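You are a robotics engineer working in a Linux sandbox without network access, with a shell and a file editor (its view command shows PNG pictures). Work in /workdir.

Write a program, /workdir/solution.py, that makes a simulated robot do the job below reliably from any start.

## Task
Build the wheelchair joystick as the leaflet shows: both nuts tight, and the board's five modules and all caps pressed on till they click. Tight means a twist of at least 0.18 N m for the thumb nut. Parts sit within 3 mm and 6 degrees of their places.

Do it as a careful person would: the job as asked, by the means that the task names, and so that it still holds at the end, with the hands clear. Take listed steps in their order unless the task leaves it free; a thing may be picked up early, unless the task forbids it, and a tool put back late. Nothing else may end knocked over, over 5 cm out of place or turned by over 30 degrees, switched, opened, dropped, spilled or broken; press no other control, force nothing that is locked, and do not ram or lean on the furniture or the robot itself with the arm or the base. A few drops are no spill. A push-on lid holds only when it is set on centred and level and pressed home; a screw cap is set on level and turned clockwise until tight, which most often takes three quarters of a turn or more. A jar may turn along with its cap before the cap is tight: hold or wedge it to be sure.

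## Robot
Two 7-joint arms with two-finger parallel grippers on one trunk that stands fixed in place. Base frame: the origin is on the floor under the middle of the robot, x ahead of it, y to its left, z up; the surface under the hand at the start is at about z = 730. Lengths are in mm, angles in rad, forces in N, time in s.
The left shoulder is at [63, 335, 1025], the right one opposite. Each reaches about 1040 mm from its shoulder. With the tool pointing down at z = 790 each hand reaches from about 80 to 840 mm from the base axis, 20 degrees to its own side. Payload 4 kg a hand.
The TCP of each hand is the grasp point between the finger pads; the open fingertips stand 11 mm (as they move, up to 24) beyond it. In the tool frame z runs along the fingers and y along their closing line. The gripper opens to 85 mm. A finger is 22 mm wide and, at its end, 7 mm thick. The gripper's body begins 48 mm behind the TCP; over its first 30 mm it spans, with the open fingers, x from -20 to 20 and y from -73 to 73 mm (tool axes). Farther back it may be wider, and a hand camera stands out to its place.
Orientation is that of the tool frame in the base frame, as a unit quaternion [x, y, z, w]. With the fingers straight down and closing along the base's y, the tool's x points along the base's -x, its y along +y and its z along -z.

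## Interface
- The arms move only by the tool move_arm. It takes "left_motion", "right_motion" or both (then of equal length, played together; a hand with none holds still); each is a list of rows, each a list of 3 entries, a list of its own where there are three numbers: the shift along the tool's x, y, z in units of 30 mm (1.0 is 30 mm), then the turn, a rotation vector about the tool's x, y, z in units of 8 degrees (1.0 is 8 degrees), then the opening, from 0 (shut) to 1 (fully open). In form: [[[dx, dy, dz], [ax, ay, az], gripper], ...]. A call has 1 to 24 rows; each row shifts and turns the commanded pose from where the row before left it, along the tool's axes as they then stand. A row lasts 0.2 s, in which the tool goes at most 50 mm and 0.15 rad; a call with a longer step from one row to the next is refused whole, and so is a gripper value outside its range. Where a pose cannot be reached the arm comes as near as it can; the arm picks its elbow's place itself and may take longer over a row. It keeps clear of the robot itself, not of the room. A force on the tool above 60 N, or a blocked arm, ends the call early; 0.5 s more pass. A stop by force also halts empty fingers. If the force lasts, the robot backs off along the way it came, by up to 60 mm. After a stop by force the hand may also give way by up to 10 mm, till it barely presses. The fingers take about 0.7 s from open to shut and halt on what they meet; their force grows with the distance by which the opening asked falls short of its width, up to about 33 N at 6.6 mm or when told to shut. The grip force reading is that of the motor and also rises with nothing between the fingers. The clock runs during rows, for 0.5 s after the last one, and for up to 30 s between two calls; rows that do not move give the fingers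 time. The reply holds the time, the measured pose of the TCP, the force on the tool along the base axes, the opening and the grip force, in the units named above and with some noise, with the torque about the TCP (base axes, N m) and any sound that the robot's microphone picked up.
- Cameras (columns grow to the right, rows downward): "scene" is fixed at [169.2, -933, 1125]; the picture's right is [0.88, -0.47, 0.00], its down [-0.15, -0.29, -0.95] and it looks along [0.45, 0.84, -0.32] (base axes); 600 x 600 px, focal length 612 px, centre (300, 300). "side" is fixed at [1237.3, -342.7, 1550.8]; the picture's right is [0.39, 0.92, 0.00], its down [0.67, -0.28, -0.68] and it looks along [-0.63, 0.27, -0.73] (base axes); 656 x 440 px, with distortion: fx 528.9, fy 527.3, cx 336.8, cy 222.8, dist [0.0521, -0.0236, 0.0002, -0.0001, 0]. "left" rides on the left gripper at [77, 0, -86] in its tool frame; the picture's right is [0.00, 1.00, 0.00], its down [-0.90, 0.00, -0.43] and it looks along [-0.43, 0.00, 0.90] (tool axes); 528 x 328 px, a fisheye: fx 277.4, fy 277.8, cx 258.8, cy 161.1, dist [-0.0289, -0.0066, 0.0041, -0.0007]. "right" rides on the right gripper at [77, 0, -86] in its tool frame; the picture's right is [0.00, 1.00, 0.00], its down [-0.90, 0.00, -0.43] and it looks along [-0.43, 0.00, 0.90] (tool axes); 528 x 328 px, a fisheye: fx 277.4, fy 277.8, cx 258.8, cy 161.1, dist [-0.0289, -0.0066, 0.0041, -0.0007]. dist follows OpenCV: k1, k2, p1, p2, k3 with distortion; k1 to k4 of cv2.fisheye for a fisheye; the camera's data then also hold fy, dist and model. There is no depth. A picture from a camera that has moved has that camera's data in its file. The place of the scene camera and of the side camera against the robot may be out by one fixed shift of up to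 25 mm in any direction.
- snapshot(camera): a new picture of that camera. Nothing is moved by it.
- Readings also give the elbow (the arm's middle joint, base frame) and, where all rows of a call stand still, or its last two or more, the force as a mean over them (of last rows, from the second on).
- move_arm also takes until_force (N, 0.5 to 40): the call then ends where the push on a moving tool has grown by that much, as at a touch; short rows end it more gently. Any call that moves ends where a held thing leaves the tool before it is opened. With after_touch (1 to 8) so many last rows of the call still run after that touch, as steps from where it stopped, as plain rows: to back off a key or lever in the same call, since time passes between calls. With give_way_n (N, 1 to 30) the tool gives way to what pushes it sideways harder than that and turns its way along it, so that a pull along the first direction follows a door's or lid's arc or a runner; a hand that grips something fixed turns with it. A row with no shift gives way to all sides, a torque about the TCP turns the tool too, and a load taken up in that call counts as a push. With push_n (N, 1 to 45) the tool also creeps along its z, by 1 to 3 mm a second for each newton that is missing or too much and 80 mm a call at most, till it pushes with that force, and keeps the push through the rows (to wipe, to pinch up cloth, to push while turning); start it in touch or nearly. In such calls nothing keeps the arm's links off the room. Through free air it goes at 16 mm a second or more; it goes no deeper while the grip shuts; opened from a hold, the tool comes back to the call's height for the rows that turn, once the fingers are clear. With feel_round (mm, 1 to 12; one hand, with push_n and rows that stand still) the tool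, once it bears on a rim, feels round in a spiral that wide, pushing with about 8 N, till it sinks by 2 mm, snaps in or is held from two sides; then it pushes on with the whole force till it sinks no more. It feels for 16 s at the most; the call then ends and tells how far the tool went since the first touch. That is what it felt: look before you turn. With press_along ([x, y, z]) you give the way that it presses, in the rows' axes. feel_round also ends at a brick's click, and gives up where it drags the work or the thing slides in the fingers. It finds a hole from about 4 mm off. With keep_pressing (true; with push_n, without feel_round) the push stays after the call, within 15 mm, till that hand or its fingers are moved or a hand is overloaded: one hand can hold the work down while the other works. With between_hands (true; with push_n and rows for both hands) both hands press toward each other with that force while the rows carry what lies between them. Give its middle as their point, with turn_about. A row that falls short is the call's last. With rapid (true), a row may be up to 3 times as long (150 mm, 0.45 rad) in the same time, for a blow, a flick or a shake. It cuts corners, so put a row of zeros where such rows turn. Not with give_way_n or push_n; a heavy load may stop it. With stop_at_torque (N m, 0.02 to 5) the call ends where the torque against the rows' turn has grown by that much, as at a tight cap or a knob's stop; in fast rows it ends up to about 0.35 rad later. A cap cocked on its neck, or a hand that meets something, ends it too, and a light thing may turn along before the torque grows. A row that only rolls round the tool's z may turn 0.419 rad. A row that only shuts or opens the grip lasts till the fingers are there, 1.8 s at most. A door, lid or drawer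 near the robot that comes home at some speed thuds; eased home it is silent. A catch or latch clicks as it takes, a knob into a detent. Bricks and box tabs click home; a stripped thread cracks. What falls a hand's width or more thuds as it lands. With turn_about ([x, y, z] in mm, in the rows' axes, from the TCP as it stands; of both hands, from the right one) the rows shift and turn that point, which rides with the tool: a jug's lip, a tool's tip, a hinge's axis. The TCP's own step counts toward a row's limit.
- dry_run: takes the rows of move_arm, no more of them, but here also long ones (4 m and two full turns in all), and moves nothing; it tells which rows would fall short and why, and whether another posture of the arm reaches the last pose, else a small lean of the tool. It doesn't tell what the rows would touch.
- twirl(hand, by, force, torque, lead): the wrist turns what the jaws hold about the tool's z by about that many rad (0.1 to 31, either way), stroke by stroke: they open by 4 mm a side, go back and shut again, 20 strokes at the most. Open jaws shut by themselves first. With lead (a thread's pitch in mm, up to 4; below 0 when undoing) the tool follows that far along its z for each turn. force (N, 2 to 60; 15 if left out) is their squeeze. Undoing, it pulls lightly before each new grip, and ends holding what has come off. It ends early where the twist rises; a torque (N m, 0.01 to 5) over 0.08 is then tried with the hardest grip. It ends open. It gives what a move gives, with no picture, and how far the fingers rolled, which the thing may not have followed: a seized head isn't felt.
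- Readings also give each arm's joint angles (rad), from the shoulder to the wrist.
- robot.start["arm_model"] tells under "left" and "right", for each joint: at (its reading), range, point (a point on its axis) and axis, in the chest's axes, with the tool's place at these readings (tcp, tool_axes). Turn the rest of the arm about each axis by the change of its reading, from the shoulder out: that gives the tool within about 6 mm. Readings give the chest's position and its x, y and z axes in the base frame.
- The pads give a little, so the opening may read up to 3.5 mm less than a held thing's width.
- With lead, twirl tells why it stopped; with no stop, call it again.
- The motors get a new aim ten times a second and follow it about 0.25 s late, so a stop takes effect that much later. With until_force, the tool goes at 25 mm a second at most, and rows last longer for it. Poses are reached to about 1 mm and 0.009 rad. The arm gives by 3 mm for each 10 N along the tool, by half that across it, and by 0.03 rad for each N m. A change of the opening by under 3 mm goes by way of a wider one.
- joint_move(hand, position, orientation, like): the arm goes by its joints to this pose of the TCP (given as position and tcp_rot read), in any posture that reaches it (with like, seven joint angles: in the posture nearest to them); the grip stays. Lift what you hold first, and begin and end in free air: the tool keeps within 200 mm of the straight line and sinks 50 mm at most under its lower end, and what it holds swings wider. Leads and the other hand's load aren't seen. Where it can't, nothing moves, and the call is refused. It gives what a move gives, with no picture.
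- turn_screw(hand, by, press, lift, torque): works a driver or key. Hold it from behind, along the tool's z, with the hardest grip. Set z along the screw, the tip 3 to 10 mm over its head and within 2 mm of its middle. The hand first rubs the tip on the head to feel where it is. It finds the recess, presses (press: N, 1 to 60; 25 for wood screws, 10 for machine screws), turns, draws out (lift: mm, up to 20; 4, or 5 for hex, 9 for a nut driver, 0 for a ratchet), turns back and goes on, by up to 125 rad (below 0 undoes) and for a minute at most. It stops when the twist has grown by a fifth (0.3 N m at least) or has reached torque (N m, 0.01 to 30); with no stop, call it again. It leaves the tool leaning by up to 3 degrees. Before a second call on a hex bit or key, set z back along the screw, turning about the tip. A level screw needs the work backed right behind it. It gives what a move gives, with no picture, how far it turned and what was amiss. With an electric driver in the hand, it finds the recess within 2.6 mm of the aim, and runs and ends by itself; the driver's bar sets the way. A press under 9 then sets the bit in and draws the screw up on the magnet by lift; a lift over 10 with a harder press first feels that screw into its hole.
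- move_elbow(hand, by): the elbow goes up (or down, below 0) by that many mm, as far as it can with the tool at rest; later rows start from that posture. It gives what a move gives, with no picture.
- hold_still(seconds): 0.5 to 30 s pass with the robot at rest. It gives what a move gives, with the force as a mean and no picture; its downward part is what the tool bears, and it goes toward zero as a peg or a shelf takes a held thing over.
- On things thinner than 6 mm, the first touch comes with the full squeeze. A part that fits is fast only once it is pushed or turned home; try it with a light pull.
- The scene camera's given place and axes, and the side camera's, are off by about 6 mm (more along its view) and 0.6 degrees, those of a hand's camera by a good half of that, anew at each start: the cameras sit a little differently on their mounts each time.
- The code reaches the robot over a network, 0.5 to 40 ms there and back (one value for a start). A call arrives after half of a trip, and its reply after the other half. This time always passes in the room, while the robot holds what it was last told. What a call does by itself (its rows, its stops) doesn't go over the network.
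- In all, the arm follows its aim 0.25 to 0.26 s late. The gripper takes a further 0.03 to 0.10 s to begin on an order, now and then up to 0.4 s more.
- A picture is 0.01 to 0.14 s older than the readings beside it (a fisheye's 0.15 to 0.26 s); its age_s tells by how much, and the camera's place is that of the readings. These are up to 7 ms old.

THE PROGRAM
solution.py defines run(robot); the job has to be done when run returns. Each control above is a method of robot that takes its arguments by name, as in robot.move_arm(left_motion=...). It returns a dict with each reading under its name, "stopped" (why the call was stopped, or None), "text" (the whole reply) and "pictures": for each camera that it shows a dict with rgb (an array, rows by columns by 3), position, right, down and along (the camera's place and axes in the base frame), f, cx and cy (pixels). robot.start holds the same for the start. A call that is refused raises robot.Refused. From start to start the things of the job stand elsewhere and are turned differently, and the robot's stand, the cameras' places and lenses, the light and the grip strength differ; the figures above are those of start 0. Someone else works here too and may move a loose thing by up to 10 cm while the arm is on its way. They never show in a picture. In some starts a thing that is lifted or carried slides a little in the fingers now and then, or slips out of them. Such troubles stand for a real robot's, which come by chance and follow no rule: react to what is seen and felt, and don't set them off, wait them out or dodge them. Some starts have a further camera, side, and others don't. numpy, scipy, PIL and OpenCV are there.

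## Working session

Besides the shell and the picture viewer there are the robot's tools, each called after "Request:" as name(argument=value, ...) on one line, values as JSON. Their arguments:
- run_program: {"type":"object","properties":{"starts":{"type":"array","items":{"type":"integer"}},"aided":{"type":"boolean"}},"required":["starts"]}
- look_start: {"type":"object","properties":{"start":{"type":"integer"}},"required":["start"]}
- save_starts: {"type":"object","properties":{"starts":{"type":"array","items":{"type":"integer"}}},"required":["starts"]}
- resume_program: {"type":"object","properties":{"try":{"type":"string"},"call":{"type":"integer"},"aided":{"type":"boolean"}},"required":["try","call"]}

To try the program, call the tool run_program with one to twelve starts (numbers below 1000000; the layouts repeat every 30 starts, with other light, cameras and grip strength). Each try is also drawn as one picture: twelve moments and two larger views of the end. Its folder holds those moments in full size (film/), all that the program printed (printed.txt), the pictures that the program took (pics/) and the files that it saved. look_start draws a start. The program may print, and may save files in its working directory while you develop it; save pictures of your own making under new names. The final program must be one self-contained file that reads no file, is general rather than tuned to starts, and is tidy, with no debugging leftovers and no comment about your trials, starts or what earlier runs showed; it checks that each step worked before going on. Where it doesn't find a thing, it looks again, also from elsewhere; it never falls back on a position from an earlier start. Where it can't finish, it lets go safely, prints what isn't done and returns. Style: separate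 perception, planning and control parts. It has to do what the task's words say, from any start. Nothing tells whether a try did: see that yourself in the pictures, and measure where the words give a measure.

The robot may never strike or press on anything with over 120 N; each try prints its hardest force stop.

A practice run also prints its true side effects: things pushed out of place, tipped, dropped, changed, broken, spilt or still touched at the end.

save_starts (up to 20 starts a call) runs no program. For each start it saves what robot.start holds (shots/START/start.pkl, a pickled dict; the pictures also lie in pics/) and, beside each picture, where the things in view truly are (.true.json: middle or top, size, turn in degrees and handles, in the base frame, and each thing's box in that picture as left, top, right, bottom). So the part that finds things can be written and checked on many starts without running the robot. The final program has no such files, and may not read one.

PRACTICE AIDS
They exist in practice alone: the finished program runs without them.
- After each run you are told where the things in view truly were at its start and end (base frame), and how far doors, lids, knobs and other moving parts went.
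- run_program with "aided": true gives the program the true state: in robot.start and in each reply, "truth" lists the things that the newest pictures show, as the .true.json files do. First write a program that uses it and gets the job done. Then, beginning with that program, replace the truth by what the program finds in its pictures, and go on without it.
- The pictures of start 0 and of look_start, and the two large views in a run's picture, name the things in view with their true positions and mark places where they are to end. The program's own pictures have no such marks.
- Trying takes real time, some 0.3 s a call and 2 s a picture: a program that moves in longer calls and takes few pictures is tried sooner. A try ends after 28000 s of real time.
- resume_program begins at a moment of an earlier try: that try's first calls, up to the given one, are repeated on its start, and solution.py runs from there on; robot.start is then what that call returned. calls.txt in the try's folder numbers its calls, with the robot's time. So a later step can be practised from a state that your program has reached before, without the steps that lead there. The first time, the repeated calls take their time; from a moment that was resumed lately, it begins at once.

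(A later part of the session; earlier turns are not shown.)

```bash
cd /workdir && cat src/20_parts.py
```

```text
# ======================================================================================
# The parts of the joystick, the other things on the table, and the robot's hand
# ======================================================================================

TABLE_TOP = np.array([200.0, 194.0, 174.0])
STEEL, GREY, DARK, BLACK = (222, 225, 227), (146, 148, 151), (95, 97, 100), (70, 71, 71)
WHITE, LABEL, HOLE, SHADE = (242, 244, 240), (225, 225, 228), (28, 25, 18), (45, 45, 40)
RED, ORANGE, YELLOW, BRASS = (196, 74, 70), (238, 135, 68), (242, 215, 82), (230, 198, 108)
GREEN, LACQUER, LIGHT_GREEN = (78, 172, 104), (83, 129, 96), (165, 210, 182)
BLUE, WOOD = (84, 116, 186), (196, 152, 108)

STICK_X, STUD_X, BOARD_X = -55.0, 102.0, 32.0
LEAFLET_WIDTH, LEAFLET_HEIGHT, LEAFLET_LEAN = 420.0, 297.0, 0.4
CAP_PLACES = {"blue": (36, 15, BLUE), "red": (64, 15, RED), "green": (36, -15, GREEN), "yellow": (64, -15, YELLOW)}


def span(size, middle=0.0):
    return middle - size / 2, middle + size / 2


def base_shape():
    shape = Shape().box(span(239.6), span(59.6), (2, 10), STEEL)
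    shape.frame(span(37.4, STICK_X), span(37.4), (10, 18.5), 2.7, BLACK)
    for x in (-STUD_X, STUD_X):
        shape.turned(x, 0, [(6.8, 10), (6.8, 43.3), (4, 43.3), (4, 59), (2.8, 61), (0, 61)], STEEL)
    for x in (-23, 85):
        for y in (-16.4, 16.4):
            shape.turned(x, y, [(4.3, 10), (4.3, 17.8), (0, 17.8)], BRASS)
        shape.turned(x, -16.4, [(1.9, 17.8), (1.9, 25), (0, 25)], STEEL)
    return shape


def board_shape():
    shape = Shape().box(span(122), span(46), (0, 2.5), LACQUER)
    for x, length, width, colour in ((-36, 23, 33, BLACK), (-10, 17.1, 25.1, BLUE), (36, 9.1, 22, RED),
                                     (51.5, 9.1, 19.1, WHITE)):
        shape.frame(span(length, x), span(width), (2.5, 7.6), 2.2, colour)
    return shape.turned(15, 0, [(12.8, 2.5), (12.8, 7.6), (10.6, 6.1), (10.6, 2.5)], YELLOW)


def cover_shape():
    shape = Shape().box(span(239.6), span(59.6), (0, 37), DARK).label(span(26, -4), span(36), 37, SHADE)
    shape.spot(STICK_X, 0, 15, 37, SHADE).spot(-STUD_X, 0, 4.7, 37, HOLE).spot(STUD_X, 0, 4.7, 37, HOLE)
    for x, y, _ in CAP_PLACES.values():
        shape.turned(x, y, [(2.9, 37), (2.9, 43.5), (2, 45), (0, 45)], WHITE)
    return shape


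def stick_shape():
    return Shape().box(span(35.7), span(35.7), (0, 21), GREY).turned(
        0, 0, [(5, 21), (5, 70), (3.4, 70), (3.4, 92), (2, 94), (0, 94)], STEEL)


def module_shape(size, colour, label, label_colour=LABEL):
    return Shape().box(span(size[0]), span(size[1]), (0, size[2]), colour).label(
        span(label[0]), span(label[1]), size[2], label_colour)


def handle_shape():
    shape = Shape().box(span(26), span(85), (0, 12), ORANGE).spot(0, 0, 4, 12, (80, 35, 18))
    for y in (-38, 38):
        shape.box(span(26), span(9, y), (12, 36), ORANGE)
    return shape


def round_shape(profile, colour, hole=0.0, hole_colour=HOLE):
    shape = Shape().turned(0, 0, profile + [(hole, profile[-1][1])], colour)
    return shape.spot(0, 0, hole, profile[-1][1], hole_colour) if hole else shape


def nut_shape():
    return Shape().turned(0, 0, [(12.7, 0), (12.7, 13.6), (7, 13.6)], BLACK).turned(
        0, 0, [(7, 13.6), (4.7, 13.6)], BRASS).spot(0, 0, 4.7, 13.6, HOLE)


def rest_shape():
    """The wooden rest on which the circuit board lies at first."""
    shape = Shape().box(span(67), span(12), (0, 7), WOOD)
    for x in (-39, 39):
        shape.box(span(11, x), span(70), (0, 14), WOOD)
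    return shape


def leaflet_shape():
    """The leaflet with the stand behind it, in the frame of the leaning sheet."""
    return Shape(7).box((-3, 110), span(LEAFLET_WIDTH + 10), (0, LEAFLET_HEIGHT + 5), WHITE)


@dataclass(eq=False)
class Thing:
    """Something on the table. Its pose is where it is believed to be, or None if that is unknown."""
    name: str
    shape: Shape
    period: float = 2 * math.pi     # the turn after which it looks the same; 0 if it is round
    floors: tuple = (0.0,)          # the heights above the table at which it may lie
    pose: np.ndarray = None
    last_place: np.ndarray = None

    def __post_init__(self):
        self.shape.finish()

    def repeat(self, T):
        """The turn about the vertical after which it looks the same when it lies as in T."""
        return self.period if abs(T[2, 2]) > 0.9 else 2 * math.pi

    def equivalents(self, T):
        """The poses that come to the same as T."""
        return [T @ pose(yaw=yaw) for yaw in np.arange(0, 6.28, self.period or math.pi / 12)]

    def lose(self):
        self.last_place, self.pose = self.last_place if self.pose is None else self.pose[:3, 3], None


@dataclass(frozen=True)
class Grip:
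    """A way to hold an upright part, in its own frame."""
    width: float                    # its size between the fingers
    height: float = 2.0             # of the fingertips
    x: float = 0.0
    yaw: float = 0.0                # of the tool, or that plus pi


@dataclass(eq=False)
class Part(Thing):
    """A part of the joystick, with the way in which it is gripped and fitted."""
    seat: np.ndarray = None         # its place in the frame of the base
    carrier: str = None             # the part that guides it, if that is not the base
    grips: tuple = ()               # the best first
    clicks: bool = False
    thread: float = 0.0             # how far it is screwed down
    fitted: bool = False


def make_parts():
    """The parts in the order of the leaflet."""
    half, quarter, on_stick = math.pi, math.pi / 2, dict(carrier="stick unit")
    parts = [
        Part("base", base_shape(), seat=pose(), grips=[Grip(60, 2.5)]),
        Part("stick unit", stick_shape(), quarter, seat=pose(STICK_X, 0, 10.2), grips=[Grip(10, 30)]),
        Part("centring cone", round_shape([(12, 0), (12, 8.7), (9, 12.7)], WHITE, 5.5, (90, 89, 86)), 0,
             seat=pose(STICK_X, 0, 31.8), grips=[Grip(23.6)], **on_stick),
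        Part("circuit board", board_shape(), floors=(14, 0), seat=pose(BOARD_X, 0, 18.2),
             grips=[Grip(46, -4), Grip(29.2, 3.2, -7)]),
        Part("buzzer", round_shape([(9.9, 0), (9.9, 15.8)], YELLOW, 1.7), 0, seat=pose(BOARD_X + 15, 0, 21.1),
             carrier="circuit board", grips=[Grip(20, 7.5)], clicks=True)]
    for name, shape, x, grips in (
            ("fuse", module_shape((7.7, 20.6, 19), RED, (4.8, 12.7)), 36, [Grip(20.8, 8), Grip(8, 8, 0, quarter)]),
            ("radio module", module_shape((7.7, 17.7, 20.7), WHITE, (4.8, 11)), 51.5,
             [Grip(18, 8, 3), Grip(8, 8, 0, quarter)]),
            ("display", module_shape((21.8, 31.8, 28), BLACK, (11.7, 24.6), LIGHT_GREEN), -36,
             [Grip(32, 12), Grip(22, 12, 0, quarter)]),
            ("relay", module_shape((15.8, 23.7, 18.7), BLUE, (9.8, 14.4)), -10, [Grip(24, 8), Grip(16, 8, 0, quarter)])):
        parts.append(Part(name, shape, half, seat=pose(BOARD_X + x, 0, 21.1), carrier="circuit board", grips=grips,
                          clicks=True))
    parts.append(Part("cover", cover_shape(), seat=pose(0, 0, 10.4), grips=[Grip(60, 17, 5)]))
    for name, x in (("first thumb nut", STUD_X), ("second thumb nut", -STUD_X)):
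        parts.append(Part(name, nut_shape(), 0, seat=pose(x, 0, 47.5), grips=[Grip(25.3)], thread=8))
    for name, (x, y, colour) in CAP_PLACES.items():
        parts.append(Part(name + " cap", round_shape([(8.9, 0), (8.9, 12), (7.5, 14)], colour), 0,
                          seat=pose(x, y, 48.5), carrier="cover", grips=[Grip(17.8)], clicks=True))
    return parts + [
        Part("gaiter", round_shape([(24, 0), (24, 3), (18, 3), (8.5, 31)], BLACK, 5.7, (10, 10, 10)), 0,
             seat=pose(STICK_X, 0, 47.6), grips=[Grip(36.2, 4.5)], **on_stick),
        Part("gaiter ring", Shape().turned(0, 0, [(27, 0), (27, 11), (20, 11), (20, 0)], WHITE), 0,
             seat=pose(STICK_X, 0, 50.7), grips=[Grip(54)], **on_stick),
        Part("handle", handle_shape(), half, seat=pose(STICK_X, 0, 80.6), grips=[Grip(26, yaw=quarter)], **on_stick),
        Part("handle cap", round_shape([(9.8, 0), (9.8, 15.7), (8.3, 18)], BLACK), 0, seat=pose(STICK_X, 0, 93.3),
             grips=[Grip(20, 4)], clicks=True, **on_stick)]


class Scene:
    """What is believed about the things on the table. Fitted parts belong to the shape of the base."""

    def __init__(self):
        self.parts = make_parts()
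        self.base, self.bare_base = self.parts[0], self.parts[0].shape
        self.rest = Thing("board rest", rest_shape(), math.pi)
        self.leaflet = Thing("leaflet", leaflet_shape())
        self.area = None            # a polygon inside which there is known to be table

    def part(self, name):
        return next(part for part in self.parts if part.name == name)

    def loose(self):
        return [part for part in self.parts if not part.fitted]

    def shapes(self, *but):
        """The shape and the pose of all that is known to be there."""
        return [(thing.shape, thing.pose) for thing in (*self.loose(), self.rest, self.leaflet)
                if thing.pose is not None and thing not in but]

    def assembly(self, but):
        """The base and what is fitted to it, piece by piece."""
        return [(self.bare_base, self.base.pose)] + [
            (part.shape, self.base.pose @ part.seat) for part in self.parts if part.fitted and part is not but]

    def note_rest(self):
        """The rest is under the circuit board if that lies at its height."""
        board = self.part("circuit board").pose
        if board is not None and abs(board[2, 3] - TABLE - self.rest.shape.high[2]) < 1:
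            self.rest.pose = shifted(board, UP * (TABLE - board[2, 3]))

    def attach(self, part):
        part.fitted, part.pose = True, None
        self.base.shape = self.base.shape.joined(part.shape, part.seat[:3, 3])


def finger_tip(opening):
    """How far the fingertips stand beyond the TCP; their links swing on an arc."""
    return math.sqrt(57.15 ** 2 - (opening / 2 - 4.9) ** 2) - 32.4


@lru_cache(maxsize=None)
def hand_shape(opening, margin=0.0):
    """The fingers, their links and the palm in the tool frame, grown by margin."""
    shape, half, tip = Shape(4), opening / 2, finger_tip(opening)
    pieces = [(11, half, half + 7.5, tip - 14, tip), (11, half, half + 12, tip - 37, tip - 14),
              (14, half + 8, half + 22, tip - 46, tip - 32), (20, half - 2, half + 20, tip - 52, tip - 37),
              (14, half + 8, half + 32, tip - 58, tip - 42), (20, 0, half / 2 + 40, -95, -52)]
    for depth, inner, outer, back, front in pieces:
        for side in (-1, 1):
            shape.box(span(2 * (depth + margin)), sorted((side * (inner - margin), side * (outer + margin))),
                      (back - margin, front + margin), BLACK)
    return shape.finish()


@lru_cache(maxsize=None)
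def wrist_shape():
    """What lies behind the palm in the tool frame: the camera, the gripper's body and the wrist."""
    return Shape(8).box((20, 100), span(44), (-125, -70), BLACK).turned(
        0, 0, [(44, -78), (44, -160), (50, -160), (50, -260), (60, -260), (60, -360)], BLACK).finish()
```

```bash
cd /workdir && cat src/30_view.py src/32_find.py
```

```text
# ======================================================================================
# Perception: pictures, and what a scene of shapes would look like in them
# ======================================================================================

CAMERA_PLACE = np.array([77.0, 0.0, -86.0])
CAMERA_AXES = np.array([[0, -0.9026, -0.4305], [1, 0, 0], [0, -0.4305, 0.9026]])
HUES = np.array([[0.707, 0.408], [-0.707, 0.408], [0.0, -0.816]])


def render(scene, eye, rays):
    """Distance, colour and index into scene (a list of shape and pose; -1: table) along rays."""
    depth = np.where(rays[:, 2] < -1e-3, (TABLE - eye[2]) / np.minimum(rays[:, 2], -1e-3), 1e5) + 0.01
    colour, owner = np.tile(TABLE_TOP, (len(rays), 1)), np.full(len(rays), -1)
    for index, (shape, T) in enumerate(scene):
        towards = apply(T, shape.middle) - eye
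        near = np.flatnonzero(towards @ towards - (rays @ towards) ** 2 < shape.radius ** 2)
        if len(near):
            hit, distance, paint, normal = shape.trace(apply(inverse(T), eye), rays[near] @ T[:3, :3])
            first = distance < depth[near[hit]]
            light = 0.6 + 0.4 * (normal[first] @ T[2, :3])
            hit = near[hit[first]]
            depth[hit], colour[hit], owner[hit] = distance[first], paint[first] * light[:, None], index
    return depth, colour, owner


def features(colours):
    """Colours, as shares of the table's, turned into brightness and two hues that are zero on the table."""
    level = colours.mean(-1, keepdims=True)
    hue = 5 * (colours @ HUES) / (level + 0.25)
    hue /= 1 + np.linalg.norm(hue, axis=-1, keepdims=True)
    return np.concatenate([level - 1, hue], -1).astype(np.float32)


def blur(image, sigma):
    return cv2.GaussianBlur(image.astype(np.float32), (0, 0), sigma)


class Mount:
    """Where a hand camera sits on its tool; refined by calibration."""

    def __init__(self):
        self.pose = np.eye(4)
        self.pose[:3, :3], self.pose[:3, 3] = Rotation.from_matrix(CAMERA_AXES).as_matrix(), CAMERA_PLACE


class View:
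    """One picture of a hand camera, with the pose and the opening of its tool, and what that carries."""

    def __init__(self, picture, position, opening, mount, load=()):
        self.rgb = picture["rgb"].astype(np.float32)
        self.focal = np.array([picture["f"], picture["fy"]])
        self.centre = np.array([picture["cx"], picture["cy"]])
        self.distortion = np.array(picture["dist"], float)
        axes = np.column_stack([picture["right"], picture["down"], picture["along"]])
        self.tool = np.eye(4)
        self.tool[:3, :3] = Rotation.from_matrix(axes @ CAMERA_AXES.T).as_matrix()
        self.tool[:3, 3] = position
        self.opening, self.mount = opening, mount
        self.carried = [(shape, self.tool @ hold) for shape, hold in load]

    @property
    def pose(self):
        return self.tool @ self.mount.pose

    @property
    def eye(self):
        return self.pose[:3, 3]

    def _bend(self, angle):
        return angle * np.polyval(np.r_[self.distortion[::-1], 1.0], angle * angle)

    def pixels(self, local):
        """Pixels of points that are given in the camera's own frame."""
        across = np.hypot(local[..., 0], local[..., 1]) + 1e-9
        scale = self._bend(np.minimum(np.arctan2(across, local[..., 2]), 1.5)) / across
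        return local[..., :2] * scale[..., None] * self.focal + self.centre

    def project(self, points):
        return self.pixels(apply(inverse(self.pose), points))

    def rays(self, pixels):
        plane = (np.asarray(pixels, float) - self.centre) / self.focal
        bent = np.linalg.norm(plane, axis=-1, keepdims=True) + 1e-9
        angles = np.linspace(0, 1.5, 300)
        angle = np.interp(bent, self._bend(angles), angles)
        return np.concatenate([plane / bent * np.sin(angle), np.cos(angle)], -1) @ self.pose[:3, :3].T

    def sample(self, image, pixels):
        grid = np.ascontiguousarray(pixels, np.float32).reshape(len(pixels), -1, 2)
        values = cv2.remap(image, grid, None, cv2.INTER_CUBIC, borderMode=cv2.BORDER_CONSTANT)
        return values.reshape(pixels.shape[:-1] + image.shape[2:])

    def shows(self, pixels):
        """Whether pixels lie inside the picture and its dark corners, and not on the hand."""
        return self.sample(self.unmasked, pixels) > 0.9

    @cached_property
    def unmasked(self):
        rows, columns = self.rgb.shape[:2]
        pixels = np.stack(np.meshgrid(np.arange(0.5, columns, 2), np.arange(0.5, rows, 2)), -1)
        hand = [(hand_shape(round(self.opening), 2.0), self.tool)]
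        free = render(hand, self.eye, self.rays(pixels).reshape(-1, 3))[2].reshape(pixels.shape[:2]) < 0
        free &= np.linalg.norm(pixels - self.centre, axis=-1) < 268
        free[[0, -1]] = free[:, [0, -1]] = False
        return cv2.resize(free.astype(np.float32), (columns, rows))

    @cached_property
    def features(self):
        return features(self.rgb / self.backdrop())

    def backdrop(self):
        """What the picture would look like with nothing but bare table in it."""
        smooth = blur(self.rgb, 1.5)
        level = smooth.mean(-1) + 1
        tint = smooth / level[..., None]
        red, green, blue = np.moveaxis(smooth, -1, 0)
        creamy = (self.unmasked > 0.9) & (red > 0.94 * green) & (red < 1.2 * green) & (blue > 0.76 * green)
        creamy &= (blue < 0.95 * np.maximum(red, green)) & (level > 90)
        if creamy.sum() < 2000:
            creamy = self.unmasked > 0.9
        bright = creamy & (level >= np.median(level[creamy]))
        table_tint, table_level = np.median(tint[bright], 0), np.median(level[bright])
        bare = (np.linalg.norm(tint - table_tint, axis=-1) < 0.035) & (level > 0.6 * table_level)
        bare &= self.unmasked > 0.9
        light = (blur(level * bare, 16) + 0.02 * table_level) / (blur(bare, 16) + 0.02)
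        return light[..., None] * table_tint
# ======================================================================================
# Perception: finding things on the table
# ======================================================================================

SEEN = 0.78     # the likeness from which a thing counts as seen


def correlate(image, template):
    return cv2.matchTemplate(np.ascontiguousarray(image, np.float32), np.ascontiguousarray(template, np.float32),
                             cv2.TM_CCORR)


def likeness(picture, valid, template, support, least=0.7):
    """For every shift of template over picture, how alike the two are on support: 1 is the same."""
    picture, energy = picture * valid[..., None], (template ** 2).sum(-1)
    expected = np.maximum(correlate(valid, energy), least * energy.sum())
    return 2 * correlate(picture, template) / (correlate((picture ** 2).sum(-1), support) + expected + 1e-6)


def template_of(shape, T, eye, points, cell, softness, light=1.0):
    """The features of shape at T on a grid of points, and the cells on it or close to it."""
    _, colour, owner = render([(shape, T)], eye, unit(points - eye).reshape(-1, 3))
    colour, covered = (colour / TABLE_TOP).reshape(points.shape), (owner == 0).reshape(points.shape[:2])
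    shadow = np.where(covered, light, 1 - 0.3 * blur(covered, 3 / cell))
    near = ndimage.distance_transform_edt(~covered) < 1.5 + 3.5 / cell
    return features(blur(colour * shadow[..., None], softness)), near


def grid(middle, cell, half_x, half_y):
    x, y = np.meshgrid(np.arange(-half_x, half_x + 1), np.arange(-half_y, half_y + 1), indexing="ij")
    return middle + cell * np.stack([x, y, 0 * x], -1)


def summit(scores):
    """The index of the highest score, to a fraction of a cell."""
    i, j = np.unravel_index(scores.argmax(), scores.shape)
    padded = np.pad(scores, 1, mode="reflect")
    lines = padded[i:i + 3, j + 1], padded[i + 1, j:j + 3]
    return np.array([i, j]) + [0.5 * (a - c) / min(a - 2 * b + c, -1e-6) for a, b, c in lines]


def match(view, shape, poses, reach, others=(), light=1.0):
    """The likeness and the pose, of the poses shifted by up to reach, at which view shows shape best."""
    middle, eye = np.mean([apply(T, shape.middle) for T in poses], 0), view.eye
    pixel = np.linalg.norm(middle - eye) / view.focal[0]
    cell = max(pixel, shape.radius / 55)
    outline = np.vstack([apply(T, shape.points[::5]) for T in poses]) - eye
    extent = np.abs(eye + outline * (middle[2] - eye[2]) / np.minimum(outline[:, 2:], -20) - middle).max(0)
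    slack = math.ceil(reach / cell)
    points = grid(middle, cell, *(np.minimum((extent[:2] + 4) / cell, 110).astype(int) + 3 + slack))
    pixels = view.project(points)
    valid = view.shows(pixels)
    if not valid.any():
        return 0.0, poses[0]
    hidden = render([*others, *view.carried], eye, unit(points - eye).reshape(-1, 3))[2].reshape(valid.shape) >= 0
    valid &= ~ndimage.binary_dilation(hidden, iterations=2)
    picture, inner, best = view.sample(view.features, pixels), points[slack:-slack, slack:-slack], (0.0, poses[0])
    for T in poses:
        template, support = template_of(shape, T, eye, inner, cell, 0.9 * pixel / cell, light)
        scores = likeness(picture, valid, template, support, 0.3 if shape.radius > 100 else 0.6)
        if scores.max() > best[0]:
            best = float(scores.max()), shifted(T, [*(summit(scores) - slack) * cell, 0])
    return best


def turned_about_middle(shape, T, angles):
    pivot = pose(*apply(T, shape.middle))
    return [pivot @ pose(yaw=angle) @ inverse(pivot) @ T for angle in angles]


def yaw_step(shape):
    return float(np.clip(4.5 / shape.radius, 0.05, 0.4))


class Map:
    """The table from above, put together from the steepest of several views of each place."""

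    CELL = 2.5

    def __init__(self, views, middle, half_size):
        self.points = grid(np.array([*middle[:2], TABLE + 10]), self.CELL, *(int(h / self.CELL) for h in half_size))
        self.views, self.picture = views, np.zeros(self.points.shape, np.float32)
        self.source, steepest = np.full(self.points.shape[:2], -1), np.full(self.points.shape[:2], 0.4)
        for index, view in enumerate(views):
            pixels, steepness = view.project(self.points), unit(view.eye - self.points)[..., 2]
            better = view.shows(pixels) & (steepness > steepest)
            self.picture[better] = view.sample(view.features, pixels)[better]
            self.source[better], steepest[better] = index, steepness[better]
        self.valid = self.source >= 0

    def blank(self, shapes):
        """Takes things that are known out of the map."""
        for index, view in enumerate(self.views):
            own = np.nonzero(self.source == index)
            covered = render([*shapes, *view.carried], view.eye, unit(self.points[own] - view.eye))[2] >= 0
            self.valid[own[0][covered], own[1][covered]] = False

    def candidates(self, thing, stance, count):
        """The poses at which the map looks most like the thing, lying in that stance."""
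        shape, half = thing.shape, int(thing.shape.radius / self.CELL) + 4
        stance = shifted(stance, [*-apply(stance, shape.middle)[:2], TABLE])
        poses = [pose(yaw=yaw) @ stance for yaw in np.arange(0, thing.repeat(stance) or 1e-3, 1.5 * yaw_step(shape))]
        points, eye = grid(np.array([0, 0, TABLE]), self.CELL, half, half), np.array([0, 0, 5000.0])
        picture, valid = np.pad(self.picture, ((half, half), (half, half), (0, 0))), np.pad(self.valid, half)
        scores = np.array([likeness(picture, valid, *template_of(shape, T, eye, points, self.CELL, 0.7)) for T in poses])
        best = scores.max(0)
        peaks = np.argwhere((best == ndimage.maximum_filter(best, 9)) & (best > 0.25))
        found = []
        for i, j in sorted(peaks, key=lambda peak: -best[tuple(peak)])[:count]:
            found.append(shifted(poses[scores[:, i, j].argmax()], [*self.points[i, j, :2], 0]))
        return found

    def leaflet(self):
        """The pose of the leaflet: a printed band of its width, with bare table before and beside its foot."""
        printed = np.where(self.valid, np.minimum(np.linalg.norm(self.picture, axis=-1) / 0.16, 1), 0.5)
        points, printed, best = grid(np.zeros(3), 2 * self.CELL, 56, 56), blur(printed, 1)[::2, ::2], (-1, None)
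        for yaw in np.arange(-0.9, 0.9, 0.02):
            behind, beside, _ = np.moveaxis(apply(pose(yaw=-yaw), points), -1, 0)
            within, strip = np.abs(beside) < LEAFLET_WIDTH / 2, np.abs(beside) < LEAFLET_WIDTH / 2 + 35
            regions = ((1, within & (behind > 0) & (behind < 110)), (-0.7, within & (behind < 0) & (behind > -25)),
                       (-0.3, strip & ~within & (behind > 0) & (behind < 60)))
            scores = correlate(np.pad(printed, 56, constant_values=0.5), sum(w * r / r.sum() for w, r in regions))
            if scores.max() > best[0]:
                x, y = self.points[0, 0, :2] + 2 * self.CELL * summit(scores)
                best = scores.max(), pose(x, y, TABLE, yaw) @ rigid(turn=(0, LEAFLET_LEAN, 0))
        return best[1]


def steepest_views(views, point, count):
    seen = [view for view in views if view.shows(view.project(point[None]))[0]]
    return sorted(seen, key=lambda view: unit(point - view.eye)[2])[:count]


def examine(views, thing, T, others):
    """The likeness and the pose of a thing near the rough pose T, from the two best of the views."""
    repeat, step = thing.repeat(T), yaw_step(thing.shape)
    angles = [flip + turn for flip in ((0, math.pi) if repeat > 4 else (0,))
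              for turn in ((-step, 0, step) if repeat else (0,))]
    poses = turned_about_middle(thing.shape, T, angles)
    matches = [match(view, thing.shape, poses, 8 + 0.25 * thing.shape.radius, others)
               for view in steepest_views(views, apply(T, thing.shape.middle), 2)]
    return max(matches, key=lambda found: found[0], default=(0.0, T))


def search(table, scene, wanted):
    """Gives poses to those of the wanted things that the map shows: the large ones first, then the rest."""
    wanted = sorted(wanted, key=lambda thing: -thing.shape.radius)
    small = [thing for thing in wanted if thing.shape.radius < 40]
    for group in [[thing] for thing in wanted if thing not in small] + [small] * bool(small):
        known = scene.shapes()
        table.blank(known)
        places, guesses = [], {}
        for row, thing in enumerate(group):
            for T in (T for floor in thing.floors for T in table.candidates(thing, pose(z=floor), 4)):
                score, T = examine(table.views, thing, T, known)
                score -= 0.06 * (abs(T[2, 3] - TABLE - thing.floors[0]) > 1)
                middle = apply(T, thing.shape.middle)[:2]
                column = next((i for i, place in enumerate(places) if math.dist(place, middle) < 15), len(places))
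                places += [middle] * (column == len(places))
                if score > guesses.get((row, column), (SEEN,))[0]:
                    guesses[row, column] = score, T
        scores = np.zeros((len(group), len(places)))
        for key, (score, _) in guesses.items():
            scores[key] = score - SEEN + 0.05
        for row, column in zip(*linear_sum_assignment(scores, maximize=True)):
            if (row, column) in guesses:
                group[row].pose = guesses[row, column][1]
```

```bash
cd /workdir && cat src/34_measure.py
```

```text
# ======================================================================================
# Perception: fine measuring by edges, and calibration of the hand cameras
# ======================================================================================

@dataclass
class Edges:
    """Visible edge points of a shape in one view, and where the picture has them."""
    view: View
    points: np.ndarray
    normals: np.ndarray
    contrast: np.ndarray
    pixels: np.ndarray
    weights: np.ndarray = None

    def errors(self, camera_from_shape):
        return ((self.view.pixels(apply(camera_from_shape, self.points)) - self.pixels) * self.normals).sum(1)


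def visible_edges(view, shape, T, others=()):
    """The edges of shape at T that view should show, with the change of colour across each."""
    eye = view.eye
    points, tangents = shape.edges(apply(inverse(T), eye))
    world = apply(T, points)
    pixels = view.project(world)
    along = view.project(world + 0.1 * tangents @ T[:3, :3].T) - pixels
    distance = np.linalg.norm(world - eye, axis=1)
    seen = view.shows(pixels) & (np.linalg.norm(along, axis=1) * distance > 0.03 * view.focal[0])
    points, pixels, distance = points[seen], pixels[seen], distance[seen]
    normals = unit(along[seen]) @ np.array([[0.0, 1.0], [-1.0, 0.0]])
    rays = view.rays((pixels + np.array([-0.15, 0.15, -1.2, 1.2])[:, None, None] * normals).reshape(-1, 2))
    depth, colour, owner = render([(shape, T), *others], eye, rays)
    depth, colour, owner = depth.reshape(4, -1), colour.reshape(4, len(points), 3), owner.reshape(4, -1)
    own = (np.abs(depth[:2] - distance) < 1.5) & (owner[:2] == 0)
    keep = own.any(0) & (depth[:2].min(0) > distance - 1.5)
    keep &= (np.abs(depth[0] - depth[1]) > 3) | (np.linalg.norm(colour[1] - colour[0], axis=1) > 4)
    contrast = (colour[1] - colour[0] + colour[3] - colour[2]) / 2
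    return Edges(view, points[keep], normals[keep], contrast[keep], pixels[keep])


def snap_edges(edges, reach):
    """Moves each edge point to the best matching edge of the picture within reach pixels."""
    steps = np.arange(-reach - 1, reach + 1.01, 0.5)
    normals = edges.normals[:, None, None]
    sideways = normals[..., ::-1] * [1, -1] * np.array([-1.0, 0.0, 1.0])[:, None]
    taps = edges.pixels[:, None, None] + normals * steps[:, None, None] + sideways
    profile = edges.view.sample(edges.view.rgb, taps).mean(2)
    gradient = profile[:, 2:] - profile[:, :-2]
    trust = np.clip((np.linalg.norm(edges.contrast, axis=1, keepdims=True) - 25) / 50, 0, 0.85)
    signed = (gradient * unit(edges.contrast)[:, None]).sum(-1)
    unsigned = np.linalg.norm(gradient, axis=-1) * np.where(signed < 0, 1 - trust, 1)
    strength = trust * np.maximum(signed, 0) + (1 - trust) * unsigned
    left, mid, right, offsets = strength[:, :-2], strength[:, 1:-1], strength[:, 2:], steps[2:-2]
    merit = np.where((mid > left) & (mid >= right), np.sqrt(mid) * np.exp(-0.5 * (offsets / reach) ** 2), 0)
    best = np.arange(len(merit)), merit.argmax(1)
    curvature = np.minimum(left[best] - 2 * mid[best] + right[best], -1e-6)
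    offset = offsets[best[1]] + 0.25 * np.clip((left[best] - right[best]) / curvature, -1, 1)
    weights = np.where(merit[best] > 0, np.clip((mid[best] - 2.5) / 18, 0, 1), 0)
    return replace(edges, pixels=edges.pixels + offset[:, None] * edges.normals, weights=weights)


def robust_solve(errors, weights, spread, scale, start):
    """Parameters near start that make errors(parameters) small; spread is how far each may be from zero."""
    x, here = start.copy(), errors(start)
    steps = np.minimum(spread, 1.0) * 1e-3
    slope = np.column_stack([(errors(x + d) - here) / h for d, h in zip(np.diag(steps), steps)])
    for _ in range(4):
        trust = weights / (1 + (here / scale) ** 2) ** 2
        normal = slope.T @ (slope * trust[:, None]) + np.diag(1 / spread ** 2)
        x -= np.linalg.solve(normal, slope.T @ (trust * here) + x / spread ** 2)
        here = errors(x)
    return x, here


ON_TABLE = (5, 5, 0, 0, 0, 0.2)


def fit(view, shape, T, others=(), spread=ON_TABLE, pivot=None, reaches=(3, 2, 1.5)):
    """Fits shape to the edges of view by shifts and turns in the frame pivot, within spread.

    Returns the pose and the share of the shape's strong edges that the picture has there.
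    """
    pivot = pose(*T[:3, 3]) if pivot is None else pivot
    spread, local, x, share = np.maximum(spread, 1e-5), inverse(pivot) @ T, np.zeros(6), 0.0
    camera = inverse(view.pose) @ pivot
    for reach in reaches:
        edges = visible_edges(view, shape, T, others)
        if len(edges.points) < 12:
            return T, 0.0
        edges = snap_edges(edges, reach)
        x, errors = robust_solve(lambda x: edges.errors(camera @ rigid(x[:3], x[3:]) @ local), edges.weights,
                                 spread, reach / 2.5, x)
        T = pivot @ rigid(x[:3], x[3:]) @ local
        expected = np.minimum(np.linalg.norm(edges.contrast, axis=1), 80) + 1
        share = np.average((np.abs(errors) < 1) & (edges.weights > 0.2), weights=expected)
    return T, share


def calibrate(views, things):
    """Adjusts the camera's mount, and the poses of things, till the views of that camera agree."""
    mount, nominal = views[0].mount, Mount().pose
    sightings = []
    for view, thing in itertools.product(views, things):
        if np.linalg.norm(view.eye - thing.pose[:3, 3]) < 420:
            others = [(other.shape, other.pose) for other in things if other is not thing]
            score, T = match(view, thing.shape, [thing.pose], 15, others)
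            if score > 0.75:
                sightings.append((view, thing, T, others))
    seen = [thing for thing in things if sum(thing is sighting[1] for sighting in sightings) > 1]
    sightings = [sighting for sighting in sightings if sighting[1] in seen]
    spread = np.array([6, 6, 6, 0.02, 0.02, 0.02] + [10, 10, 0.2] * len(seen))
    x, first = np.zeros(len(spread)), [thing.pose for thing in seen]

    def unpack(x):
        return nominal @ rigid(x[:3], x[3:6]), {
            thing: T @ pose(dx, dy, 0, yaw) for thing, T, (dx, dy, yaw) in zip(seen, first, x[6:].reshape(-1, 3))}

    def errors(x):
        mounted, poses = unpack(x)
        return np.concatenate([edges.errors(inverse(edges.view.tool @ mounted) @ poses[thing])
                               for thing, edges in found])

    for reach, scale in ((3, 8), (4, 2), (3, 1.2), (2, 0.8), (1.5, 0.6)):
        found = [(thing, visible_edges(view, thing.shape, T if scale > 5 else thing.pose, others))
                 for view, thing, T, others in sightings]
        found = [(thing, snap_edges(edges, reach)) for thing, edges in found if len(edges.points) > 12]
        weights = np.concatenate([edges.weights for _, edges in found])
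        x, residuals = robust_solve(errors, weights, spread, scale, x)
        mount.pose, poses = unpack(x)
        for thing in seen:
            thing.pose = poses[thing]
    return np.median(np.abs(residuals[weights > 0.3]))


def locate(view, scene, thing):
    """Measures a thing near where it is believed to be; None if it is not there."""
    shape, others, step = thing.shape, scene.shapes(thing), yaw_step(thing.shape)
    repeat, towards = thing.repeat(thing.pose), thing.pose[:3, 3] - view.eye
    angles = np.arange(-repeat / 2, repeat / 2, step / 2) if shape.radius < 25 else np.array([-step, 0, step])
    rises = [TABLE + floor - thing.pose[2, 3] for floor in thing.floors] if len(thing.floors) > 1 else [0]
    fits = []
    for rise in rises:
        poses = turned_about_middle(shape, shifted(thing.pose, towards * rise / towards[2]), angles if repeat else [0])
        score, T = match(view, shape, poses, 14, others)
        if np.linalg.norm(T[:2, 3] - poses[0][:2, 3]) > 10:
            score, T = match(view, shape, [T], 14, others)
        if score > SEEN - 0.1:
            fits.append(fit(view, shape, T, others + view.carried, ON_TABLE if repeat else (5, 5, 0, 0, 0, 0)))
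    return max(fits, key=lambda found: found[1], default=[None])[0]


def still_there(view, scene, part):
    """Whether a part is where it was measured, seen with the fingers round it and in their shadow."""
    score, T = match(view, part.shape, [part.pose], 8, scene.shapes(part), light=0.8)
    return score > 0.5 and np.linalg.norm(T - part.pose) < 2.5


def review(view, scene):
    """Checks the things that view should show well, and looks in it for those that are gone."""
    gone = []
    for thing in (*scene.loose(), scene.rest):
        if thing.pose is None or np.linalg.norm(thing.pose[:3, 3] - view.eye) > 340:
            continue
        points, others = apply(thing.pose, thing.shape.points[::7]), scene.shapes(thing)
        hidden = render(others + view.carried, view.eye, unit(points - view.eye))[2] >= 0
        if np.mean(view.shows(view.project(points)) & ~hidden) > 0.75:
            if match(view, thing.shape, [thing.pose], 8, others)[0] < 0.55:
                gone.append(thing)
    for thing in gone:
        thing.lose()
    for thing in gone:
        search(Map([view], thing.last_place, (130 + thing.shape.radius,) * 2), scene, [thing])
    return gone


def measure_hold(view, part, hold):
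    """The pose of a held part in the tool frame; it may have slid or turned between the pads."""
    pads = view.tool @ pose(z=finger_tip(view.opening) - 8)
    T, share = fit(view, part.shape, view.tool @ hold, (), (2, 0.1, 2, 0.002, 0.06, 0.003), pads, (6, 4, 2, 1.5))
    return inverse(view.tool) @ T, share


def measure_seat(view, scene, part):
    """The pose of the seat of a part, and the direction in which it goes off that seat."""
    base = scene.base.pose
    if part.carrier is None:
        return base @ part.seat, UP
    carrier = scene.part(part.carrier)
    loose = carrier.name == "stick unit"
    T, _ = fit(view, carrier.shape, base @ carrier.seat, scene.assembly(carrier) + view.carried,
               (0.4, 0.4, 0, 0.03, 0.03, 0) if loose else (0.7, 0.7, 0, 0, 0, 0.01), reaches=(4, 2, 1.5))
    return T @ inverse(carrier.seat) @ part.seat, T[:3, 2]
```

```bash
cd /workdir && cat src/50_plan.py
```

```text
# ======================================================================================
# Planning: reach, clearance, grasps, free places and routes
# ======================================================================================

SIDES = {"left": 1, "right": -1}
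DOWNWARD = np.diag([-1.0, 1.0, -1.0, 1.0])
LOOK_BACK = 60.0                    # how far behind a grasp the hand stands to look at the part
WORK_PLACE = np.array([480.0, 0.0])  # where both arms reach well
NO_WAY = math.inf


def tool_pose(position, yaw, tilt=(0, 0, 0)):
    """The tool pointing down, at yaw 0 with its camera towards the robot, then tilted."""
    return rigid(position, tilt) @ pose(yaw=yaw) @ DOWNWARD


def tool_angles(T):
    axis = np.array([T[1, 2], -T[0, 2], 0.0])
    tilt = unit(axis) * math.atan2(np.linalg.norm(axis), -T[2, 2])
    return yaw_of(rigid(turn=-tilt) @ T @ DOWNWARD), tilt


def backed(T, distance):
    return T @ pose(z=-distance)


def wrist_of(hand, T):
    """Where the wrist is, seen from the shoulder."""
    return T[:3, 3] - 310 * T[:3, 2] - (63, 335 * SIDES[hand], 1025)


def bearing_of(hand, T):
    return math.atan2(*wrist_of(hand, T)[1::-1])


def roll_of(hand, T):
    """The turn of the tool against the arm, which must stay between 0 and a full turn."""
    return (tool_angles(T)[0] - bearing_of(hand, T)) % (2 * math.pi)


def strain(hand, T):
    """How awkward a pose of the tool is for an arm: 0 at ease, NO_WAY out of reach."""
    reach, across = np.linalg.norm(wrist_of(hand, T)), -SIDES[hand] * T[1, 3]
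    if not 265 < reach < 712 or across > 300:
        return NO_WAY
    roll = abs(wrap(roll_of(hand, T)))
    if roll < 0.25:
        return NO_WAY
    return max(0, reach - 650) / 60 + max(0, 330 - reach) / 40 + max(0, across - 100) / 100 + 4 * max(0, 0.7 - roll)


def hand_bodies(opening, load=()):
    """The shapes that move with the tool, with their poses in its frame."""
    return [(hand_shape(round(opening)), np.eye(4)), (wrist_shape(), np.eye(4)), *load]


def clearance(bodies, T, obstacles, most):
    """How near the bodies come to the obstacles with the tool at T, up to most."""
    for (body, local), (shape, at) in itertools.product(bodies, obstacles):
        most = gap(shape, at, body, T @ local, most)
        if most <= 0:
            break
    return most


def cleared(bodies, T, obstacles, margin, direction=UP):
    """T, moved along direction till the bodies are clear of the obstacles by margin."""
    while (room := clearance(bodies, T, obstacles, margin)) < margin:
        T = shifted(T, direction * max(3, margin - room))
    return T


def working_cost(hand, T, width, obstacles, back):
    """The cost of working at T and as far as back behind it, and an opening that has room there."""
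    cost = max(strain(hand, T), strain(hand, backed(T, back)))
    if cost == NO_WAY:
        return NO_WAY, width
    options = []
    for spare, narrowness in ((14, 0), (9, 0.7), (5, 1.5)):
        room = clearance(hand_bodies(width + spare), T, obstacles, 8)
        options.append((narrowness + 8 / room - 1 if room > 1 else NO_WAY, width + spare))
        if room > 5:
            break
    crowding, opening = min(options)
    return cost + crowding, opening


@dataclass
class Stop:
    """A pose of the tool at which a part is gripped or let go, with the opening of the fingers there."""
    cost: float
    tool: np.ndarray
    opening: float


@dataclass
class Transfer:
    """A way to move a part: to its seat if there is no spot, else to that spot on the table."""
    hand: str
    pick: Stop
    hold: np.ndarray                # the part in the tool frame
    width: float
    spot: Stop = None


def holds_of(part, floor, pitch=0.0):
    """The ways to hold an upright part that stands at that height: its pose in the tool frame, width and cost."""
    sine = math.sin(pitch)
    usable = [grip for grip in part.grips if floor + grip.height > TABLE]
    for (rank, grip), flip in itertools.product(enumerate(usable), (0, math.pi) if part.period else (0,)):
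        tips = pose(grip.x, 0, grip.height + 11 * abs(sine), grip.yaw + flip) @ pose(-11 * sine * math.cos(pitch))
        yield inverse(backed(tips @ rigid(turn=(0, pitch, 0)) @ DOWNWARD, finger_tip(grip.width))), grip.width, 2 * rank


def stops_at(hand, poses, hold, width, obstacles, back):
    """The usable stops for a part at any of the poses, the cheapest first."""
    stops = []
    for T in poses:
        cost, opening = working_cost(hand, T @ inverse(hold), width, obstacles, back)
        if cost < NO_WAY:
            stops.append(Stop(cost, T @ inverse(hold), opening))
    return sorted(stops, key=lambda stop: stop.cost)


def seat_stops(scene, hand, part, hold, width):
    """The stops at the seat of a part, from which it can also be lifted clear of the assembly."""
    seat = scene.base.pose @ part.seat
    over_stick = abs(part.seat[0, 3] - STICK_X) < part.shape.high[0]
    back = max(LOOK_BACK, over_stick * (scene.base.shape.high[2] + 16 - part.seat[2, 3]))
    return stops_at(hand, part.equivalents(seat), hold, width, scene.shapes(part), back)


def cheapest_pair(hand, picks, places):
    """The cost of the best pick and place, counting the turn of the wrist between them, and the pick."""
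    rolls = [[roll_of(hand, stop.tool) for stop in stops] for stops in (picks, places)]
    return min(((pick.cost + place.cost + 0.15 * abs(a - b), pick) for pick, a in zip(picks, rolls[0])
                for place, b in zip(places, rolls[1])), key=lambda pair: pair[0], default=(NO_WAY, None))


def plan_transfer(scene, part, active):
    """How to take a part to its seat, or to a spot from where that can be done; None if there is no way."""
    obstacles = scene.shapes(part)

    @lru_cache
    def seatings(floor):
        return [(hand, hold, width, cost, places) for hand in HANDS for hold, width, cost in holds_of(part, floor)
                if (places := seat_stops(scene, hand, part, hold, width))]

    def direct(T):
        options = []
        for hand, hold, width, extra, places in seatings(T[2, 3]):
            picks = stops_at(hand, part.equivalents(T), hold, width, obstacles, LOOK_BACK)
            cost, pick = cheapest_pair(hand, picks, places)
            options.append((cost + extra + 0.5 * (hand != active), Transfer(hand, pick, hold, width)))
        return min(options, key=lambda option: option[0], default=(NO_WAY, None))

    cost, transfer = direct(part.pose)
    if cost < NO_WAY or not seatings(TABLE):
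        return transfer
    least = min(extra + places[0].cost for *_, extra, places in seatings(TABLE))
    return plan_ferry(scene, part, (scene.base.pose @ part.seat)[:2, 3], lambda T: direct(T)[0] < least + 2)


def seats_in_reach(T, limit):
    """Whether, with the base at T, each of its ends is within the reach of an arm."""
    return all(any(290 < np.linalg.norm(wrist_of(hand, tool_pose(apply(T, (x, 0, z)), 0))) < limit for hand in HANDS)
               for x, z in ((STUD_X, 140), (-STUD_X, 140), (STICK_X, 170), (0, 160)))


def plan_base_move(scene):
    return plan_ferry(scene, scene.base, WORK_PLACE, lambda T: seats_in_reach(T, 685))


def plan_ferry(scene, part, goal, suits):
    """How to take a part to a free spot near goal that suits; the tool is pitched or rolled if need be."""
    obstacles, transfers = scene.shapes(part), []
    for pitch, roll in itertools.product((0, 0.27, -0.27, 0.52, 0.79), (0, 0.13, -0.13)):
        if transfers and transfers[0].pick.cost < 2 * abs(pitch) + 20 * abs(roll):
            continue
        for hand, (hold, width, extra) in itertools.product(HANDS, holds_of(part, TABLE, pitch)):
            tips = pose(z=finger_tip(width))
            rolled = pose(z=abs(roll) * width / 2) @ tips @ rigid(turn=(roll, 0, 0)) @ inverse(tips) @ hold
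            for pick in stops_at(hand, part.equivalents(part.pose), rolled, width, obstacles, LOOK_BACK)[:1]:
                pick.cost += extra + 2 * abs(pitch) + 20 * abs(roll)
                transfers.append(Transfer(hand, pick, hold, width))
        transfers.sort(key=lambda transfer: transfer.pick.cost)
    for transfer in transfers[:4]:
        transfer.spot = plan_spot(scene, part, transfer.hand, transfer.hold, transfer.width,
                                  transfer.pick.tool @ transfer.hold, goal, suits)
        if transfer.spot:
            return transfer
    return None


def plan_spot(scene, part, hand, hold, width, start, goal, suits=lambda T: True):
    """A stop at which the hand can set a part down on free table, on its way from start to goal."""
    obstacles, (x, y) = scene.shapes(part), np.mgrid[250:900:20, -600:600:20].reshape(2, -1)
    order = np.argsort(np.hypot(x - start[0, 3], y - start[1, 3]) + 1.3 * np.hypot(x - goal[0], y - goal[1]))
    yaws = yaw_of(start) + math.pi / 6 * np.array([0, 1, -1, 2, -2, 3, -3, 4, -4, 5, -5, 6])
    for margin, dearest in ((30, 1.5), (14, 5)):
        for i, yaw in itertools.product(order, yaws):
            T = pose(x[i], y[i], TABLE, yaw)
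            tool = T @ inverse(hold)
            if any(cv2.pointPolygonTest(scene.area, corner[:2], False) < 0 for corner in apply(T, part.shape.corners[::2])):
                continue
            if strain(hand, tool) < dearest and clearance([(part.shape, hold)], tool, obstacles, margin) >= margin:
                cost, opening = working_cost(hand, tool, width, obstacles, LOOK_BACK)
                if cost < dearest and suits(T):
                    return Stop(cost, tool, opening)
    return None


def plan_vantages(scene, hand, point, distance, bodies):
    """Poses from which the camera of a hand sees the point from about that far, the easiest first."""
    obstacles, options = scene.shapes(), []
    for pitch, yaw in itertools.product((0, 0.35, 0.7), np.arange(0, 6.28, math.pi / 6)):
        T = backed(pose(*point[:2], TABLE, yaw) @ rigid(turn=(0, pitch, 0)) @ DOWNWARD, distance)
        if strain(hand, T) < NO_WAY and clearance(bodies, T, obstacles, 20) >= 20:
            options.append((strain(hand, T) + 2 * pitch, T))
    return sorted(options, key=lambda option: option[0])


def plan_seat_view(scene, hand, part, tool, bodies):
    """A pose near the seat from which the camera sees it past the held part."""
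    half_x, half_y = np.abs(apply(bodies[-1][1], part.shape.corners)).max(0)[:2]
    shifts = [(0, side * (half_y + 50)) for side in (1, -1)]
    options = []
    for penalty, (dx, dy) in zip((1, 1, 0, 2), shifts + [(-half_x - 18, 0), (0, 0)] * int(half_x < 40)):
        T = cleared(bodies, backed(tool, 25) @ pose(dx, dy), scene.shapes(), 16)
        T[2, 3] = max(T[2, 3], TABLE + 3 * half_x ** 0.8)
        options.append((penalty + min(strain(hand, T), 10), T))
    return min(options, key=lambda option: option[0])[1]


def plan_stroke(scene, hand, tool, opening):
    """The longest turn of the tool about the upright through its TCP that has room: its first pose and its size."""
    step, bodies, obstacles = 0.1, hand_bodies(opening), scene.shapes()
    bearing = bearing_of(hand, tool)
    poses = [tool_pose(tool[:3, 3], bearing + roll) for roll in np.arange(5.4, 0.85, -step)]
    runs, count = ndimage.label([clearance(bodies, T, obstacles, 4) >= 4 for T in poses])
    longest = max((np.flatnonzero(runs == run + 1) for run in range(count)), key=len, default=[0])[:34]
    return poses[longest[0]], step * (len(longest) - 1)


def sweep(hand, start, roll, goal, step):
    """Poses one row apart on the straight way to goal; the tool turns the way that its wrist allows."""
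    (yaw0, tilt0), (yaw1, tilt1) = tool_angles(start), tool_angles(goal)
    about = roll_of(hand, goal) - roll + bearing_of(hand, goal) - bearing_of(hand, start)
    turn = about + wrap(yaw1 - yaw0 - about)
    shift = goal[:3, 3] - start[:3, 3]
    count = math.ceil(max(1, np.linalg.norm(shift) / step, (abs(turn) + np.linalg.norm(tilt1 - tilt0)) / 0.14))
    return [tool_pose(start[:3, 3] + share * shift, yaw0 + share * turn, tilt0 + share * (tilt1 - tilt0))
            for share in np.linspace(0, 1, count + 1)]


def plan_route(scene, hand, start, roll, goal, bodies, margin=16):
    """Poses that lead to goal clear of everything; a load is carried as low as that allows."""
    loaded, obstacles, routes = len(bodies) > 2, scene.shapes(), []
    line = sweep(hand, start, roll, goal, 30 if loaded else 42)
    far = math.dist(start[:2, 3], goal[:2, 3]) > 60
    for bow in (0, 90, 180, -70, 270):
        path, needed = [], []
        for share, T in zip(np.linspace(0, 1, len(line)), line):
            T = shifted(T, (-bow * math.sin(math.pi * share), 0, 0))
            lowest = min(apply(T @ local, body.corners)[:, 2].min() for body, local in bodies)
            lift = TABLE + (25 if loaded else 100 * far) - lowest
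            T = cleared(bodies, shifted(T, UP * (lift if loaded and far else max(lift, 0))), obstacles, margin)
            path.append(T)
            needed.append(T[2, 3])
        needed = ndimage.maximum_filter1d(needed, 3)
        heights = np.minimum(np.maximum.accumulate(needed), np.maximum.accumulate(needed[::-1])[::-1])
        path = [shifted(T, UP * (z - T[2, 3])) for T, z in zip(path, heights)]
        reaches = np.array([np.linalg.norm(wrist_of(hand, T)) for T in path])
        excess = max(0, heights.max() - max(start[2, 3], goal[2, 3], TABLE + 170))
        cost = abs(bow) + 3 * excess + 40 * (max(0, reaches.max() - 720) + max(0, 255 - reaches.min()))
        routes.append((cost, path + [goal]))
        if cost < abs(bow) + 60 or not far:
            break
    return min(routes, key=lambda route: route[0])[1]


def spread_out(hand, vantages, count, roll):
    """So many easy vantages whose rolls lie well apart, in the order that suits a wrist at roll."""
    chosen = []
    for _ in range(min(count, len(vantages))):
        def merit(vantage):
            apart = min((abs(wrap(roll_of(hand, vantage[1]) - roll_of(hand, T))) for T in chosen), default=0)
            return 2 * min(apart, 5 / count) - vantage[0] - 0.1 * abs(roll_of(hand, vantage[1]) - roll)
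        chosen.append(max(vantages, key=merit)[1])
    return sorted(chosen, key=lambda T: abs(roll_of(hand, T) - roll))


def plan_calibration(scene, hand, things, bodies):
    """Three vantages round the place, within easy reach, that has the most to show."""
    def interest(point):
        near = sum(math.sqrt(thing.shape.radius) * math.exp(-(math.dist(thing.pose[:2, 3], point) / 110) ** 2)
                   for thing in things)
        return near / (1 + 3 * strain(hand, tool_pose((*point, TABLE + 150), math.pi)))
    point = max(itertools.product(range(380, 640, 30), range(-450, 451, 30)), key=interest)
    return spread_out(hand, plan_vantages(scene, hand, point, 150, bodies), 3, math.pi - SIDES[hand] * 1.5)
```

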